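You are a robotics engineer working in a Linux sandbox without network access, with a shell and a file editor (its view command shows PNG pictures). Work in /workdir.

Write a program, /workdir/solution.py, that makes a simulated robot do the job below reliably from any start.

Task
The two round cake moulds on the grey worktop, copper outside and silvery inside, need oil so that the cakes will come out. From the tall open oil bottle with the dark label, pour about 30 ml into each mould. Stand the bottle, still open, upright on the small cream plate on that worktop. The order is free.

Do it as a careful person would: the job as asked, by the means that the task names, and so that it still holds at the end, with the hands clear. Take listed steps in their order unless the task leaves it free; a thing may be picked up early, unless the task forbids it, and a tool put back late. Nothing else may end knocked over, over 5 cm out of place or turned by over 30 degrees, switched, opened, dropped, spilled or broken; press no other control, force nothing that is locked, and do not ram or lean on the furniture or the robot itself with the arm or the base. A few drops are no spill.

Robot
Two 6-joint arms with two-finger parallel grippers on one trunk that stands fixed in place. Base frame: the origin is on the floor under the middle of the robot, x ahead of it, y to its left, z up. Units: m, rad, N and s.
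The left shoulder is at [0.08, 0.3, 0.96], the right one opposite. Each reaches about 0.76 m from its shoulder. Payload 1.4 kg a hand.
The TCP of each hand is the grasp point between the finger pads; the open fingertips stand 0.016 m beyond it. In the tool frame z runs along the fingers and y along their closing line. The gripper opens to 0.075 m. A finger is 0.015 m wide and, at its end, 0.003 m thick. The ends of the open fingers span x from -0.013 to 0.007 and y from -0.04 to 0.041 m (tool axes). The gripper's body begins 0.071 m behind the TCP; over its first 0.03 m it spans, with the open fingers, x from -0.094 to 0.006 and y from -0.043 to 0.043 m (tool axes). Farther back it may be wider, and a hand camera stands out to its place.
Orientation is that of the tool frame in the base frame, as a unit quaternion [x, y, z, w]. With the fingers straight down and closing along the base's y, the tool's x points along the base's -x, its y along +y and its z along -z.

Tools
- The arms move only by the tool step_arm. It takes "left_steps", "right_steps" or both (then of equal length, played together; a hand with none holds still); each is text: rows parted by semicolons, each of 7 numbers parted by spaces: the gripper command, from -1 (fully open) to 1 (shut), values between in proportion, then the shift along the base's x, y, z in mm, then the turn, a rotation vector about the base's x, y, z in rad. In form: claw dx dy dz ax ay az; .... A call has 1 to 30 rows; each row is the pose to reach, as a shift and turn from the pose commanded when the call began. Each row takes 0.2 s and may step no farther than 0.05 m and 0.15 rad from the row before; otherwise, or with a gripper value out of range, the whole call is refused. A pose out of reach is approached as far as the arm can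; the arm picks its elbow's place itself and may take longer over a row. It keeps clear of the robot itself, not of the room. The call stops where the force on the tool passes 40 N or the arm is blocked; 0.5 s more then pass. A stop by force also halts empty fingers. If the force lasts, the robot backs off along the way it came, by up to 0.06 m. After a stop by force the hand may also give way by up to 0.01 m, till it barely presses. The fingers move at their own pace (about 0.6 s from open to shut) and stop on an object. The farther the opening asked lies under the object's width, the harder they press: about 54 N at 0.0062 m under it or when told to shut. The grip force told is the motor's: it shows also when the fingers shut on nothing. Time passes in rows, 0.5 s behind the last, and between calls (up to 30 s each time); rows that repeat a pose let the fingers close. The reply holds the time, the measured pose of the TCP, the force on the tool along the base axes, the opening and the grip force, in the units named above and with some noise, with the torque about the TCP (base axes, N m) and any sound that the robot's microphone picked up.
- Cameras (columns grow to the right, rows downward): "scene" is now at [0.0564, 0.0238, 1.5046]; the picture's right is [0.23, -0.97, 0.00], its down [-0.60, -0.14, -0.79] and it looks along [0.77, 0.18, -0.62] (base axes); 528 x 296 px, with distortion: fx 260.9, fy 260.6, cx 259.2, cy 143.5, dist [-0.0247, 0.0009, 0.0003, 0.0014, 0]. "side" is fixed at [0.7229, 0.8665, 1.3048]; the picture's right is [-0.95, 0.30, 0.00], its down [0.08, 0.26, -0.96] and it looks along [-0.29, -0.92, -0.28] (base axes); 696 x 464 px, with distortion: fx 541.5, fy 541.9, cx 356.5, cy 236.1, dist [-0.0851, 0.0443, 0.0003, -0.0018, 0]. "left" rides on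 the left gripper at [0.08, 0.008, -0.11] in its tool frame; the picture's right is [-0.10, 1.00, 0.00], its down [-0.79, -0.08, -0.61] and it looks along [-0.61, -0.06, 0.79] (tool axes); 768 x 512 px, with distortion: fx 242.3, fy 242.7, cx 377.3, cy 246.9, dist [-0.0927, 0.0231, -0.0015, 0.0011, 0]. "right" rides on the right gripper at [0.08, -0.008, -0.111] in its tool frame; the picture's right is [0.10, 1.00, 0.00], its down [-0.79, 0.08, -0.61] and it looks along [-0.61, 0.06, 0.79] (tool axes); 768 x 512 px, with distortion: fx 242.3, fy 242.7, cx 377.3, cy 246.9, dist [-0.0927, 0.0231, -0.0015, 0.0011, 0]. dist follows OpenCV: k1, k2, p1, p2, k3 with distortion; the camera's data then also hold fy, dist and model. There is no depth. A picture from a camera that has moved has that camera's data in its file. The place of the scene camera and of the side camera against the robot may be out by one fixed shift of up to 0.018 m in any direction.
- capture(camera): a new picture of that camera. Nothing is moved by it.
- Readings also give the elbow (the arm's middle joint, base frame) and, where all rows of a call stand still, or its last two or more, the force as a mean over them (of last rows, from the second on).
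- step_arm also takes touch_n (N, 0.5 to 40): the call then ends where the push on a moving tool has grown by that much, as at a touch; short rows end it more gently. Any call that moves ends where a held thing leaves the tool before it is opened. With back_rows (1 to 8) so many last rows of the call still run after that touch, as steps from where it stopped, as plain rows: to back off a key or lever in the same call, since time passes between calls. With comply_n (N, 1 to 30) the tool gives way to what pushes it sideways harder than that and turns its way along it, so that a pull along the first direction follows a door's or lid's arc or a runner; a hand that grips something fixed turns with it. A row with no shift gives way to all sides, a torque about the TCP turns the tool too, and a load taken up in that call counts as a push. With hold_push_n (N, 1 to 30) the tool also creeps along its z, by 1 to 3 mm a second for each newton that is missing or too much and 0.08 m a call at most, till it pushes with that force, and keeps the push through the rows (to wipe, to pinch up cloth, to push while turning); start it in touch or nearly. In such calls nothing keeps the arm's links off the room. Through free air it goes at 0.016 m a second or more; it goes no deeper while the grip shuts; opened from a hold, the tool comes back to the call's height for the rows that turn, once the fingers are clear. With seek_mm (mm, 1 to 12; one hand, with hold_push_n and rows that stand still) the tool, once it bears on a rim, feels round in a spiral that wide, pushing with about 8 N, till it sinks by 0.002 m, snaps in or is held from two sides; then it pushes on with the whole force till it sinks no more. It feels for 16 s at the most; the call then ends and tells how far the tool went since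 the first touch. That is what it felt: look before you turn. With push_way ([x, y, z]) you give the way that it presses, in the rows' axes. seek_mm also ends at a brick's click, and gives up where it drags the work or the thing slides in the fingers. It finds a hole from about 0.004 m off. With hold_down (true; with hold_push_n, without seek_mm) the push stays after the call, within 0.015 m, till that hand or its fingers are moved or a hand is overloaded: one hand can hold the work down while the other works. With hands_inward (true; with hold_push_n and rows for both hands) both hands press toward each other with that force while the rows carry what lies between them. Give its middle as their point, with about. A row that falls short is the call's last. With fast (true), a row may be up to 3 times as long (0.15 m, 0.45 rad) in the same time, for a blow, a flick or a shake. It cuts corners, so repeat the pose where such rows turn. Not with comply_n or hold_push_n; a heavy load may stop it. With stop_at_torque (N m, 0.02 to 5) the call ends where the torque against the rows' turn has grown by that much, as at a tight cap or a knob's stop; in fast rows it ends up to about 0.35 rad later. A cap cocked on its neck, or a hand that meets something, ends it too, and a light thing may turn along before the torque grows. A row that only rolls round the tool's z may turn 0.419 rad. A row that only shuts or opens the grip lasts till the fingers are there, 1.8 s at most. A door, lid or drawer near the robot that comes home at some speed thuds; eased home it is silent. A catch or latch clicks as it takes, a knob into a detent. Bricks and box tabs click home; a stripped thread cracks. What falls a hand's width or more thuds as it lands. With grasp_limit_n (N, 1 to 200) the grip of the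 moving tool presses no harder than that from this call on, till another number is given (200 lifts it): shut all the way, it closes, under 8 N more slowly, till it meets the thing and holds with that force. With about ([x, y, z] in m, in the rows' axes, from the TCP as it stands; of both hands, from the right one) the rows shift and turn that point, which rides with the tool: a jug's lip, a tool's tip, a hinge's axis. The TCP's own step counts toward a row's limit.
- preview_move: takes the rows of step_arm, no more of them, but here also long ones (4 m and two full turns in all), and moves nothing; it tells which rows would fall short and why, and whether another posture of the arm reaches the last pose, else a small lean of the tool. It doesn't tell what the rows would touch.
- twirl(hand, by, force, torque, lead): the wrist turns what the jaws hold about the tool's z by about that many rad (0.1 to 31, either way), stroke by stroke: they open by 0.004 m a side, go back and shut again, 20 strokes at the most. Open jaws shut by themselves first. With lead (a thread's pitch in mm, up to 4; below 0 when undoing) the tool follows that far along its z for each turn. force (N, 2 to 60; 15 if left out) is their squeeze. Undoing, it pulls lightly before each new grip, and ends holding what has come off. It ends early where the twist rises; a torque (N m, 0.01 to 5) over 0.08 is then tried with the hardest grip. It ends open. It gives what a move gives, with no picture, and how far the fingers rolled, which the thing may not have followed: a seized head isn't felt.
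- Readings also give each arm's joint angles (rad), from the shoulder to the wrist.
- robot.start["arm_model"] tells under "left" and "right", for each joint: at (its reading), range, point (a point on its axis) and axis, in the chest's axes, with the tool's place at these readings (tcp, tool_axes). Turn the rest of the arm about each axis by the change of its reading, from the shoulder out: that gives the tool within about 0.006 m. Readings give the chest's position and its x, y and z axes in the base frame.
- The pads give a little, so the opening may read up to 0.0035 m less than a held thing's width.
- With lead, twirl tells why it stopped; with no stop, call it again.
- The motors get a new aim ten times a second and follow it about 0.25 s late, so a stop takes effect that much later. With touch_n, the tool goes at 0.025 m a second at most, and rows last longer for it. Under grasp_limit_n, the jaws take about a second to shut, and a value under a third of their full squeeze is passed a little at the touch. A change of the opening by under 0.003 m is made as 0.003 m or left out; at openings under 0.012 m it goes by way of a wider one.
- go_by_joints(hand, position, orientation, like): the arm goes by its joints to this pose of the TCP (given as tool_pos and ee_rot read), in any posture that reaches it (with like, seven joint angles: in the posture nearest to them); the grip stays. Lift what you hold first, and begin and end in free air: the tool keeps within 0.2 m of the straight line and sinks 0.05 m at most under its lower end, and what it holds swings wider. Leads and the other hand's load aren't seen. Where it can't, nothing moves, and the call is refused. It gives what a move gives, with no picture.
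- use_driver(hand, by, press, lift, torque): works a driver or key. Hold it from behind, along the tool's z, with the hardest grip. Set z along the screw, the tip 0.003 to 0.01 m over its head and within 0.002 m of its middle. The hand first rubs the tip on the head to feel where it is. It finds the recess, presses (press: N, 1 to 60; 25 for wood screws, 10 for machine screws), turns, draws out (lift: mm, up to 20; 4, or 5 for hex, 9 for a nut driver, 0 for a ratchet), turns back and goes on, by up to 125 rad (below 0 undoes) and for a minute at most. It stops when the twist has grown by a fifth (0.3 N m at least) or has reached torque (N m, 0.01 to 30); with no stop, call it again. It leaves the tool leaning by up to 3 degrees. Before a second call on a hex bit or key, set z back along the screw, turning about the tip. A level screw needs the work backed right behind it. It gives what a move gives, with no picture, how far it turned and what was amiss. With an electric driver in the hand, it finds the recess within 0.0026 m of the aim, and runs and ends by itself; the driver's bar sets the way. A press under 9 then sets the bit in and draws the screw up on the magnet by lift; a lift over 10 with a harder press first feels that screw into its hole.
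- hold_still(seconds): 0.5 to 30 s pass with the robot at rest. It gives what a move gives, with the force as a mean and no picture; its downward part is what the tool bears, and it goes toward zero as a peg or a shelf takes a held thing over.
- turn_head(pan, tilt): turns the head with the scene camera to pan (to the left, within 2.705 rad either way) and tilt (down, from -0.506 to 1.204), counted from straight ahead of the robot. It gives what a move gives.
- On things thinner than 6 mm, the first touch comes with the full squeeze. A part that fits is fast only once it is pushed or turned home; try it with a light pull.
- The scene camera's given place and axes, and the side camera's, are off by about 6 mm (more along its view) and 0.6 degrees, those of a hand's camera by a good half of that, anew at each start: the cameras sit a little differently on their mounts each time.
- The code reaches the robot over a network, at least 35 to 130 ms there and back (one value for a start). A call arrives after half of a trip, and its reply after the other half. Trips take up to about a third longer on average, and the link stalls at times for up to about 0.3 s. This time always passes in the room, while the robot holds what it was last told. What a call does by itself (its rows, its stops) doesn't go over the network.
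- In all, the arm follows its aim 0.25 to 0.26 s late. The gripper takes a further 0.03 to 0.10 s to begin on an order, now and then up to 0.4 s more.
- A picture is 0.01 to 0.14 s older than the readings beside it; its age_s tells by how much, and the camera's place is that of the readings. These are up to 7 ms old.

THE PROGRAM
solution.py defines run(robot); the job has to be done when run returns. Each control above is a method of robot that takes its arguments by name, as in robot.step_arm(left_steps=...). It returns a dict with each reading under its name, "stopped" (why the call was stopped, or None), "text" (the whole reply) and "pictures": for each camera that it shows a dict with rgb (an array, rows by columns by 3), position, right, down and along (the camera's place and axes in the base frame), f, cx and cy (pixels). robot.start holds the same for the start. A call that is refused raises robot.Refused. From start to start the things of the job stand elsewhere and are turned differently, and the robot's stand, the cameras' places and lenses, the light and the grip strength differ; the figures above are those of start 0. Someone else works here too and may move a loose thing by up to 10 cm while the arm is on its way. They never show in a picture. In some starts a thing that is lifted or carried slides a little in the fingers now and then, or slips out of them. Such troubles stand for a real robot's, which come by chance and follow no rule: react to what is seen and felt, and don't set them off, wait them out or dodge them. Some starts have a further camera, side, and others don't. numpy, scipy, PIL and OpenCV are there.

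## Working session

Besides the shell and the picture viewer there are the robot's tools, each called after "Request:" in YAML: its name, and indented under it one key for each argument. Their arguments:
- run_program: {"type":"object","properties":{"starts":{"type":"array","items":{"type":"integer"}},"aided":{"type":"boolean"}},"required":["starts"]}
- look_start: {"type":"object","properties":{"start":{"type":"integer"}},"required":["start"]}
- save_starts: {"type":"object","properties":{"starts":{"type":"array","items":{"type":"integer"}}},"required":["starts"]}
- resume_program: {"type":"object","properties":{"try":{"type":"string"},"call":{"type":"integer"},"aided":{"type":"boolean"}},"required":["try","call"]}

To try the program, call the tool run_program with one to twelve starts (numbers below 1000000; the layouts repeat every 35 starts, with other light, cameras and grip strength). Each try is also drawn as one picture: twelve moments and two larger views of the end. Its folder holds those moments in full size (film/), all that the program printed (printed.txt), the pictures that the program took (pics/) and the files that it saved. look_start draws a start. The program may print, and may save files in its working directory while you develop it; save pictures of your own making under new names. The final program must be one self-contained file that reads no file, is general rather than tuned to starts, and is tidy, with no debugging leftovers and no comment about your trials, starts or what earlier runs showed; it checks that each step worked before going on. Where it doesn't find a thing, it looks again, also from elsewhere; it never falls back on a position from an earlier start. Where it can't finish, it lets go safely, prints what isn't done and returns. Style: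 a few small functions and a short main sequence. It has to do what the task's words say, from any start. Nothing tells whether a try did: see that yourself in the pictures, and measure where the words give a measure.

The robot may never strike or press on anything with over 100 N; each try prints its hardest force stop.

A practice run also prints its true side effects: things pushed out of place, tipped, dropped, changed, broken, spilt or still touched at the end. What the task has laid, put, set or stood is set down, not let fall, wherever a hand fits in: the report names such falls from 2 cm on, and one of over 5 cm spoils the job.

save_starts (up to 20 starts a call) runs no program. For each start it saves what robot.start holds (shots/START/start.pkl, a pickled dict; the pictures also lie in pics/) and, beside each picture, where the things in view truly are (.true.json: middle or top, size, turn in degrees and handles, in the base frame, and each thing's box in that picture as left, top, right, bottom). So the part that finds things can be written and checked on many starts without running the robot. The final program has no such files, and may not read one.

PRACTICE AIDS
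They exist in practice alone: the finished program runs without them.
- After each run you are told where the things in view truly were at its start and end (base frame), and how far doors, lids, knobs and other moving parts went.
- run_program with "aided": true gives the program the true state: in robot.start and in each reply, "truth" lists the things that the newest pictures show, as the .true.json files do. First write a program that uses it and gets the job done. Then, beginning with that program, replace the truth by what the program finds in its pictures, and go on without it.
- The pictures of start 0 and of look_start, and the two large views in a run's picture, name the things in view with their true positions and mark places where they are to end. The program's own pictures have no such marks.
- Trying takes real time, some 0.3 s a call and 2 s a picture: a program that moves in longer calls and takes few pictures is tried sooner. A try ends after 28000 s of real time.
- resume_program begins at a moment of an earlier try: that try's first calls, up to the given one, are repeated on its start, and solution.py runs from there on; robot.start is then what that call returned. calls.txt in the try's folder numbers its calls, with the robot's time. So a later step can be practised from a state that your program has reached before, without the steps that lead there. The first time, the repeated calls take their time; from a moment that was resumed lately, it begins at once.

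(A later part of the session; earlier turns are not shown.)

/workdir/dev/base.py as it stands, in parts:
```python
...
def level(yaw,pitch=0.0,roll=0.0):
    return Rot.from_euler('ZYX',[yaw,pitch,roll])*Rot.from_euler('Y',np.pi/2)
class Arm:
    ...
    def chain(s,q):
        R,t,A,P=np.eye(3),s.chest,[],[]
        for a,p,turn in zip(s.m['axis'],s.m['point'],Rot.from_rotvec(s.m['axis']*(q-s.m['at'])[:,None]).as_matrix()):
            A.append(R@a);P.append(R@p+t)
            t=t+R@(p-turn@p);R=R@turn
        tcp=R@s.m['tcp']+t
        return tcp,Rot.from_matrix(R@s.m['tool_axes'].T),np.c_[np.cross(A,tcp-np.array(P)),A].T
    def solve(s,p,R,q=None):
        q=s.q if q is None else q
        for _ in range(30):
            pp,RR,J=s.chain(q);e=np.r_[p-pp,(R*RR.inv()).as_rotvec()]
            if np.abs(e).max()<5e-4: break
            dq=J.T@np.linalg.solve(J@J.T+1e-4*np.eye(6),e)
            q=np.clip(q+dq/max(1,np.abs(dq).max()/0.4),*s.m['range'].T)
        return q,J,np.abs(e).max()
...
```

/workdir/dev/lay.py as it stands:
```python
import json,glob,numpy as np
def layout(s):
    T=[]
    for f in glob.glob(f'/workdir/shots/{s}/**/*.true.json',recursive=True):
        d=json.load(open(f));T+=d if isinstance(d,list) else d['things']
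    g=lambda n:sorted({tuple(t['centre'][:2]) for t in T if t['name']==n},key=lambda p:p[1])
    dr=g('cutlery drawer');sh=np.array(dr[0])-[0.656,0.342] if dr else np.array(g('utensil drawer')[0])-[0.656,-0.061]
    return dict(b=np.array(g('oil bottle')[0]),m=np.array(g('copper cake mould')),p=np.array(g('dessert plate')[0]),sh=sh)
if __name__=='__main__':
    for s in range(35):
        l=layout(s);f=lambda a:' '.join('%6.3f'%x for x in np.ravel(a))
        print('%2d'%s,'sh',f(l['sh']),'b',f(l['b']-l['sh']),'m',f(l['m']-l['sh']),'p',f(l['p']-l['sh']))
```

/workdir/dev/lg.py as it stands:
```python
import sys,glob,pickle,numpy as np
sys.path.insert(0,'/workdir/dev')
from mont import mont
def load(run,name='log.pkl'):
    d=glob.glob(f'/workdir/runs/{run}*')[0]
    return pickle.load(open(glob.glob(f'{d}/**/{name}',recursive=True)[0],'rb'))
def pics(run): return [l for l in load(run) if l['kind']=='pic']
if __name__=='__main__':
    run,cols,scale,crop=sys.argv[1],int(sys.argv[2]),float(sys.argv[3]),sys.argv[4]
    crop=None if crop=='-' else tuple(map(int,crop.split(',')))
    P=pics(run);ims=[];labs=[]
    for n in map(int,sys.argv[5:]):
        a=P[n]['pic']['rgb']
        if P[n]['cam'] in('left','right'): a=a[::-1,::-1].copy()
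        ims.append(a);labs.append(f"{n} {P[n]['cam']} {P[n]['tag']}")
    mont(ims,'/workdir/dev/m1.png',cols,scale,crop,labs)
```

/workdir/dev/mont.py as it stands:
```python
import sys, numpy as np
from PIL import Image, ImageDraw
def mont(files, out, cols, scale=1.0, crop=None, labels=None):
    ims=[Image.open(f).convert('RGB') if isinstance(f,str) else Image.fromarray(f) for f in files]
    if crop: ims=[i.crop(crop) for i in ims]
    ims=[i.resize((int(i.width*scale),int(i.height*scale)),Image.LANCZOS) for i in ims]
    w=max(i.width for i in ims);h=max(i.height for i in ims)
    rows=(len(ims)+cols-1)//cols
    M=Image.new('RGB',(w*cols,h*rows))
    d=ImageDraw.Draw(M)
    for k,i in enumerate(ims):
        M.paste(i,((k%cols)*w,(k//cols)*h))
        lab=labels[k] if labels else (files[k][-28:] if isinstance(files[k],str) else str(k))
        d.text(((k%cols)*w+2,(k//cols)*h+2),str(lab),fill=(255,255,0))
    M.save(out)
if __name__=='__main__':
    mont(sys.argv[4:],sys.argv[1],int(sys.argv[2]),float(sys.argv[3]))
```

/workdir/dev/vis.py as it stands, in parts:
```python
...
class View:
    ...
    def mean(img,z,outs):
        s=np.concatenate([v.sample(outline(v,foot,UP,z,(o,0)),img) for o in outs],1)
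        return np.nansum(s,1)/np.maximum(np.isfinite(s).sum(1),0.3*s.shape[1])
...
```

View /workdir/runs/006_start10/film.png

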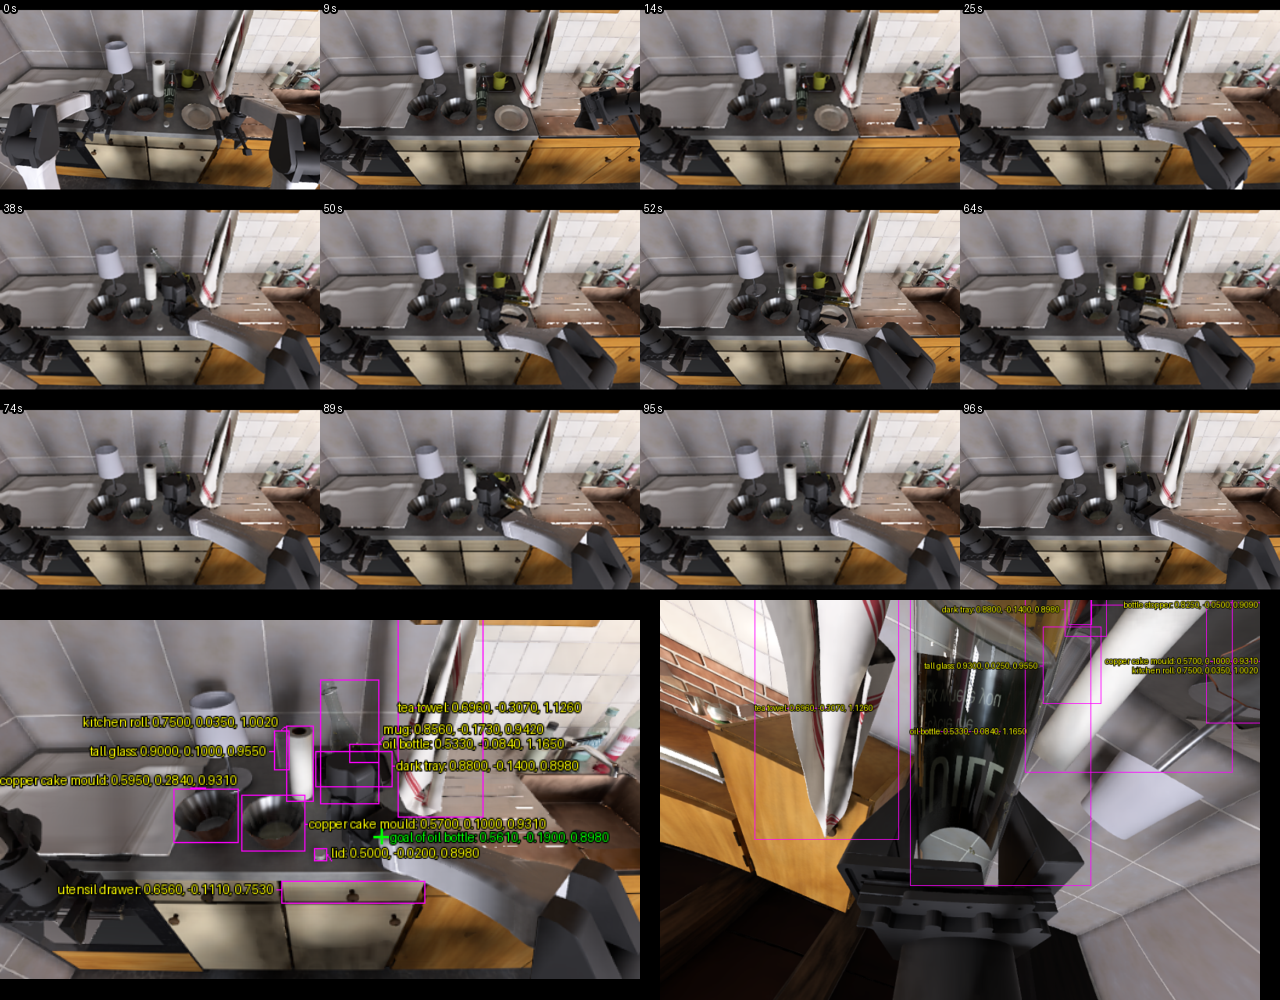

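```bash
cd /workdir/dev; cat > reach2.py <<'E'
from base import *
from lay import layout
class F: start=pickle.load(open('/workdir/shots/0/start.pkl','rb'))
A=Arm(F,'right')
q0=np.array([0.6,1.0,0,1.2,-0.5,1.0,0])
def pose(spot,yaw,tilt,th,H):
    B=Rot.from_euler('ZYX',[yaw,0,-tilt]);return spot-B.apply([0,0,0.338-H]),B*level(0,th)
def lag(q):
    J=A.chain(q)[2];s=J[2]*5.6/np.array([80,88,90,94,12,10,10]);d=J@s;return np.linalg.norm(d[:3])*1000,np.degrees(np.linalg.norm(d[3:]))
for s in (32,13,5,7,11,0,10):
    l=layout(s)
    for m in l['m']:
      if s not in(0,10,13) and m[1]<l['m'][1][1]: continue
      print(s,m)
      for th,H in((10,0.119),(4,0.127)):
        out=[]
        for yaw in (0.3,0.15,0,-0.15,-0.3,-0.45,-0.6):
            for short in np.arange(0,0.1,0.005):
                u=m-[0.06,-0.3];u/=np.linalg.norm(u)
                q,J,e=A.solve(*pose(np.r_[m-short*u,1.06],yaw,np.radians(95),np.radians(th),H),q0)
                if e<1e-3 and q[3]>0.35: break
            out.append('%.2f:%2.0f(%.1f %.1f|%.0f %.1f)'%(yaw,short*1e3,q[5],q[6],*lag(q)))
        print('  ',th,*out)
E
python reach2.py
```

```text
32 [0.64 0.33]
   10 0.30:55(2.2 -1.7|58 8.2) 0.15:50(2.4 -1.7|50 6.9) 0.00:50(2.6 -1.7|41 5.7) -0.15:55(2.8 -1.7|34 4.4) -0.30:70(3.0 -1.8|28 3.1) -0.45:95(3.1 -0.7|32 4.6) -0.60:95(3.0 0.8|33 5.4)
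   4 0.30:45(2.1 -1.7|63 8.8) 0.15:40(2.3 -1.7|54 7.6) 0.00:35(2.5 -1.7|46 6.3) -0.15:45(2.7 -1.7|38 5.0) -0.30:55(2.9 -1.7|31 3.7) -0.45:80(3.1 -1.8|25 2.6) -0.60:95(3.1 0.1|33 5.2)
13 [0.67 0.05]
   10 0.30: 0(1.8 -1.7|67 10.0) 0.15: 0(2.0 -1.7|59 9.0) 0.00: 0(2.2 -1.7|50 7.9) -0.15: 0(2.4 -1.7|41 6.6) -0.30: 0(2.6 -1.7|33 5.2) -0.45: 0(2.8 -1.7|26 3.9) -0.60: 0(3.0 -1.8|21 2.7)
   4 0.30: 0(1.6 -1.7|69 10.4) 0.15: 0(1.8 -1.7|62 9.5) 0.00: 0(2.1 -1.7|54 8.5) -0.15: 0(2.3 -1.7|45 7.2) -0.30: 0(2.5 -1.7|36 5.9) -0.45: 0(2.7 -1.7|29 4.5) -0.60: 0(2.9 -1.7|23 3.2)
13 [0.7   0.235]
   10 0.30:45(2.0 -1.7|65 9.1) 0.15:30(2.2 -1.7|57 8.0) 0.00:25(2.4 -1.7|49 6.8) -0.15:25(2.6 -1.7|41 5.5) -0.30:35(2.8 -1.7|33 4.2) -0.45:55(3.0 -1.8|27 3.0) -0.60:95(3.1 -0.3|33 5.2)
   4 0.30:35(1.9 -1.7|69 9.6) 0.15:20(2.1 -1.7|62 8.6) 0.00:15(2.3 -1.7|53 7.4) -0.15:15(2.5 -1.7|45 6.2) -0.30:25(2.7 -1.7|37 4.8) -0.45:35(2.9 -1.7|30 3.6) -0.60:95(3.1 -0.9|31 4.1)
5 [0.69 0.23]
   10 0.30:30(2.0 -1.7|65 9.1) 0.15:20(2.2 -1.7|57 8.0) 0.00:15(2.4 -1.7|48 6.8) -0.15:15(2.6 -1.7|40 5.5) -0.30:25(2.8 -1.7|33 4.2) -0.45:45(3.0 -1.8|26 3.0) -0.60:95(3.1 -0.0|33 5.2)
   4 0.30:25(1.9 -1.7|69 9.6) 0.15:10(2.1 -1.7|62 8.6) 0.00: 5(2.3 -1.7|53 7.4) -0.15: 5(2.5 -1.7|44 6.1) -0.30:10(2.7 -1.7|37 4.8) -0.45:25(2.9 -1.7|30 3.5) -0.60:95(3.1 -0.7|32 4.6)
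7 [0.69 0.23]
   10 0.30:30(2.0 -1.7|65 9.1) 0.15:20(2.2 -1.7|57 8.0) 0.00:15(2.4 -1.7|48 6.8) -0.15:15(2.6 -1.7|40 5.5) -0.30:25(2.8 -1.7|33 4.2) -0.45:45(3.0 -1.8|26 3.0) -0.60:95(3.1 -0.0|33 5.2)
   4 0.30:25(1.9 -1.7|69 9.6) 0.15:10(2.1 -1.7|62 8.6) 0.00: 5(2.3 -1.7|53 7.4) -0.15: 5(2.5 -1.7|44 6.1) -0.30:10(2.7 -1.7|37 4.8) -0.45:25(2.9 -1.7|30 3.5) -0.60:95(3.1 -0.7|32 4.6)
11 [0.69 0.23]
   10 0.30:30(2.0 -1.7|65 9.1) 0.15:20(2.2 -1.7|57 8.0) 0.00:15(2.4 -1.7|48 6.8) -0.15:15(2.6 -1.7|40 5.5) -0.30:25(2.8 -1.7|33 4.2) -0.45:45(3.0 -1.8|26 3.0) -0.60:95(3.1 -0.0|33 5.2)
   4 0.30:25(1.9 -1.7|69 9.6) 0.15:10(2.1 -1.7|62 8.6) 0.00: 5(2.3 -1.7|53 7.4) -0.15: 5(2.5 -1.7|44 6.1) -0.30:10(2.7 -1.7|37 4.8) -0.45:25(2.9 -1.7|30 3.5) -0.60:95(3.1 -0.7|32 4.6)
0 [0.57 0.15]
   10 0.30: 0(2.0 -1.7|54 8.6) 0.15: 0(2.2 -1.7|45 7.4) 0.00: 0(2.5 -1.7|36 6.0) -0.15: 0(2.7 -1.7|28 4.6) -0.30: 0(2.9 -1.7|22 3.3) -0.45: 0(3.1 -2.0|20 2.6) -0.60:95(3.0 1.1|31 5.4)
   4 0.30: 0(1.9 -1.7|58 9.1) 0.15: 0(2.1 -1.7|49 8.0) 0.00: 0(2.3 -1.7|40 6.7) -0.15: 0(2.6 -1.7|31 5.3) -0.30: 0(2.8 -1.7|25 3.9) -0.45: 0(3.0 -1.7|20 2.6) -0.60:95(3.1 0.8|32 5.4)
0 [0.59 0.33]
   10 0.30:20(2.3 -1.7|56 7.8) 0.15:15(2.5 -1.7|47 6.6) 0.00:15(2.7 -1.7|39 5.3) -0.15:25(2.9 -1.7|32 4.0) -0.30:50(3.1 -1.9|26 2.9) -0.45:95(3.1 0.1|33 5.3) -0.60:95(3.0 1.2|33 5.7)
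   4 0.30:10(2.1 -1.7|60 8.4) 0.15: 5(2.3 -1.7|52 7.2) 0.00: 5(2.6 -1.7|43 5.9) -0.15:15(2.8 -1.7|35 4.6) -0.30:30(3.0 -1.7|29 3.3) -0.45:95(3.1 -0.4|33 5.1) -0.60:95(3.1 -0.0|33 5.3)
10 [0.57 0.1 ]
   10 0.30: 0(1.9 -1.7|55 8.9) 0.15: 0(2.1 -1.7|46 7.8) 0.00: 0(2.4 -1.7|37 6.4) -0.15: 0(2.6 -1.7|29 5.0) -0.30: 0(2.8 -1.7|22 3.6) -0.45: 0(3.0 -1.8|18 2.4) -0.60:95(3.1 1.1|33 5.8)
   4 0.30: 0(1.8 -1.7|58 9.4) 0.15: 0(2.0 -1.7|50 8.3) 0.00: 0(2.3 -1.7|41 7.1) -0.15: 0(2.5 -1.7|32 5.7) -0.30: 0(2.7 -1.7|25 4.2) -0.45: 0(2.9 -1.7|19 2.9) -0.60:95(3.1 1.0|32 5.5)
10 [0.595 0.284]
   10 0.30: 0(2.2 -1.7|57 8.1) 0.15: 0(2.4 -1.7|48 6.9) 0.00: 0(2.6 -1.7|40 5.6) -0.15: 0(2.8 -1.7|33 4.3) -0.30: 5(3.0 -1.8|28 3.1) -0.45:95(3.1 0.2|33 5.2) -0.60:95(3.0 1.3|33 5.8)
   4 0.30: 0(2.1 -1.7|61 8.7) 0.15: 0(2.3 -1.7|52 7.5) 0.00: 0(2.5 -1.7|43 6.2) -0.15: 0(2.7 -1.7|36 4.9) -0.30: 0(2.9 -1.7|30 3.7) -0.45:95(3.1 -2.1|23 3.4) -0.60:95(3.1 0.7|33 5.3)
```

```bash
cd /workdir/dev; cat > k2.py <<'E'
from base import *
from lg import load
for s in (10,14,25):
    class F: start=pickle.load(open(f'/workdir/shots/{s}/start.pkl','rb'))
    A=Arm(F,'right');E=[]
    for l in load(f'006_start{s}'):
        if l['kind']=='move' and l['hand']=='right':
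            r=l['r'];p,R,J=A.chain(np.array(r['right_joint angles']))
            E.append(np.r_[(p-r['right_tool_pos'])*1e3,np.degrees((R*Rot.from_quat(r['right_ee_rot']).inv()).as_rotvec())])
    E=np.array(E);print(s,E.mean(0),E.std(0),np.abs(E).max(0))
print(r)
E
python k2.py; cat jl.py | head -40; head -30 ../runs/006_start10/calls.txt | cut -c1-150
```

```text
10 [ 0.043 -0.181 -0.109 -0.011 -0.005 -0.006] [0.193 0.3   0.372 0.055 0.065 0.064] [0.381 0.876 0.787 0.151 0.156 0.162]
14 [-0.045 -0.107 -0.192  0.01  -0.008 -0.004] [0.216 0.327 0.427 0.081 0.06  0.067] [0.488 0.682 1.074 0.181 0.143 0.183]
25 [ 0.079 -0.162  0.078  0.02  -0.023 -0.031] [0.189 0.328 0.349 0.064 0.071 0.07 ] [0.579 0.824 0.821 0.2   0.19  0.2  ]
{'stopped': None, 'time_s': 88.1, 'left_tool_pos': [0.2607, 0.4623, 0.9707], 'left_ee_rot': [-0.002, 1.0, 0.006, 0.003], 'left_wrist_force': [-1.3, -1.4, 0.3], 'left_mean force': [-0.68, -0.7, -0.1], 'left_ft_torque': [0.01, -0.02, 0.06], 'left_opening': 0.0749, 'left_grasp_force': 0.0, 'left_joint angles': [-0.583, 0.072, 0.0, 1.789, 1.271, 1.576, -0.579], 'left_elbow': [0.092, 0.3209, 1.2229], 'right_tool_pos': [0.5451, -0.2554, 1.1226], 'right_ee_rot': [-0.068, 0.725, -0.192, 0.658], 'right_wrist_force': [0.7, 0.8, -7.0], 'right_mean force': [0.56, 0.97, -7.09], 'right_ft_torque': [0.04, -0.02, 0.0], 'right_opening': 0.061, 'right_grasp_force': 56.9, 'right_joint angles': [0.271, -0.007, 0.0, 1.998, -0.353, 2.03, -0.347], 'right_elbow': [0.077, -0.2951, 1.224], "right joints allow a turn about the tool's z of": [2.269, -1.571], 'chest position': [0.0002, 0.0, 0.9601], 'chest axes': [[1.0, 0.0, -0.0001], [0.0, 1.0, 0.0], [0.0001, 0.0, 1.0]], 'head pan, tilt': [0.0, 0.719], 'truth': [{'name': 'oil bottle', 'centre': [0.549, -0.24, 1.159], 'size':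 [0.062, 0.062, 0.338], 'yaw': 164.0, 'tilt': 20, 'foot_top_z': [0.989, 1.33]}, {'name': 'copper cake mould', 'centre': [0.59, 0.13, 0.931], 'size': [0.168, 0.16, 0.082], 'yaw': -90.0, 'tilt': 0, 'foot_top_z': [0.89, 0.972]}, {'name': 'copper cake mould', 'centre': [0.57, -0.05, 0.931], 'size': [0.168, 0.16, 0.082], 'yaw': -90.0, 'tilt': 0, 'foot_top_z': [0.89, 0.972]}, {'name': 'dessert plate', 'centre': [0.545, -0.368, 0.901], 'size': [0.18, 0.18, 0.022], 'yaw': 160.0, 'tilt': 0, 'foot_top_z': [0.89, 0.912]}, {'name': 'lid', 'centre': [0.5, -0.17, 0.898], 'size': [0.03, 0.03, 0.016], 'yaw': -90.0, 'tilt': 0, 'foot_top_z': [0.89, 0.906]}, {'name': 'tea towel', 'centre': [0.696, -0.457, 1.126], 'corners': [[0.76, -0.421, 1.083], [0.661, -0.391, 1.111], [0.601, -0.503, 0.951], [0.742, -0.51, 0.913]], 'top_z': 1.495, 'own_corners': [[0.659, -0.503, 0.891], [0.601, -0.503, 0.951], [0.693, -0.453, 1.495], [0.661, -0.391, 1.111]], 'lies_open': 0.08}, {'name': 'hob four zone key', 'centre': [0.504, 0.49, 0.896], 'handles': [[0.504, 0.49, 0.898]], 'moves': 'slides', 'axis': [0.0, 0.0, -1.0], 'now': -0.0, 'shut_open': [0.0, 0.002]}, {'name': 'hob three zone key', 'centre': [0.504, 0.53, 0.896], 'handles': [[0.504, 0.53, 0.898]], 'moves': 'slides', 'axis': [0.0, 0.0, -1.0], 'now': -0.0, 'shut_open': [0.0, 0.002]}, {'name': 'kitchen roll', 'centre': [0.75, -0.115, 1.002], 'size': [0.072, 0.068, 0.225], 'yaw': -90.0, 'tilt': 0, 'foot_top_z': [0.89, 1.115]}, {'name': 'hob two zone key', 'centre': [0.504, 0.57, 0.896], 'handles': [[0.504, 0.57, 0.898]], 'moves': 'slides', 'axis': [0.0, 0.0, -1.0], 'now': -0.0, 'shut_open': [0.0, 0.002]}, {'name': 'hob one zone key', 'centre': [0.504, 0.61, 0.896], 'handles': [[0.504, 0.61, 0.898]], 'moves': 'slides', 'axis': [0.0, 0.0, -1.0], 'now':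 -0.0, 'shut_open': [0.0, 0.002]}, {'name': 'oven temperature dial', 'centre': [0.479, 0.5, 0.764], 'handles': [[0.476, 0.5, 0.764]], 'moves': 'turns', 'axis': [1.0, 0.0, 0.0], 'pivot': [0.49, 0.5, 0.764], 'now': 0.0, 'shut_open': [0.0, 260.0]}, {'name': 'bottle stopper', 'centre': [0.825, -0.2, 0.909], 'size': [0.036, 0.036, 0.03], 'yaw': -90.0, 'tilt': 0, 'foot_top_z': [0.894, 0.924]}, {'name': 'mug', 'centre': [0.856, -0.323, 0.942], 'size': [0.121, 0.082, 0.095], 'yaw': -70.0, 'tilt': 0, 'foot_top_z': [0.894, 0.989], 'handles': [[0.875, -0.373, 0.948]]}, {'name': 'utensil drawer', 'centre': [0.656, -0.261, 0.753], 'handles': [[0.448, -0.261, 0.769]], 'moves': 'slides', 'axis': [-1.0, 0.0, 0.0], 'now': 0.0, 'shut_open': [0.0, 0.359]}, {'name': 'dark tray', 'centre': [0.88, -0.29, 0.898], 'size': [0.26, 0.19, 0.016], 'yaw': -90.0, 'tilt': 0, 'foot_top_z': [0.89, 0.906]}], 'pictures': {}}
import sys; sys.path.insert(0,'/workdir/dev')
from lg import *; import kin
from scipy.spatial.transform import Rotation as Rot
np.set_printoptions(precision=1,suppress=True,linewidth=170)
prev=None
for l in load(sys.argv[1]):
    if l['kind']!='move' or l['hand']!='right': continue
    q=np.array(l['r']['right_joint angles'])
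    qc,e=kin.ik('right',l['cmd'][0],Rot.from_quat(l['cmd'][1]).as_matrix(),q)
    p,R=kin.fk('right',q)
    J=np.array([(kin.fk('right',q+1e-4*np.eye(7)[i])[0][2]-p[2])/1e-4 for i in kin.IDX])
    print('%5.1f'%l['r']['time_s'],'lag',np.degrees(qc-q)[kin.IDX],'dq',np.degrees(qc-prev)[kin.IDX] if prev is not None else '','lever cm',(J*100)[1:4],'fk-read',(p-l['r']['right_tool_pos'])*1000)
    prev=qc
1 1.7 s step_arm
2 4.2 s step_arm
3 5.6 s step_arm
4 7.2 s step_arm
5 8.4 s turn_head
6 8.5 s capture
7 13.9 s capture
8 17.2 s step_arm
9 17.3 s capture
10 19.6 s step_arm
11 20.5 s step_arm
12 20.6 s capture
13 21.8 s step_arm
14 22.6 s step_arm
15 24.1 s step_arm
16 24.9 s step_arm
17 25.8 s step_arm
18 25.9 s capture
19 27.9 s step_arm
20 28.0 s capture
21 29.9 s step_arm
22 31.8 s step_arm
23 31.9 s capture
24 33.7 s step_arm
25 35.4 s step_arm
26 35.5 s capture
27 37.6 s step_arm
28 39.3 s step_arm
29 39.4 s capture
30 40.8 s step_arm
```

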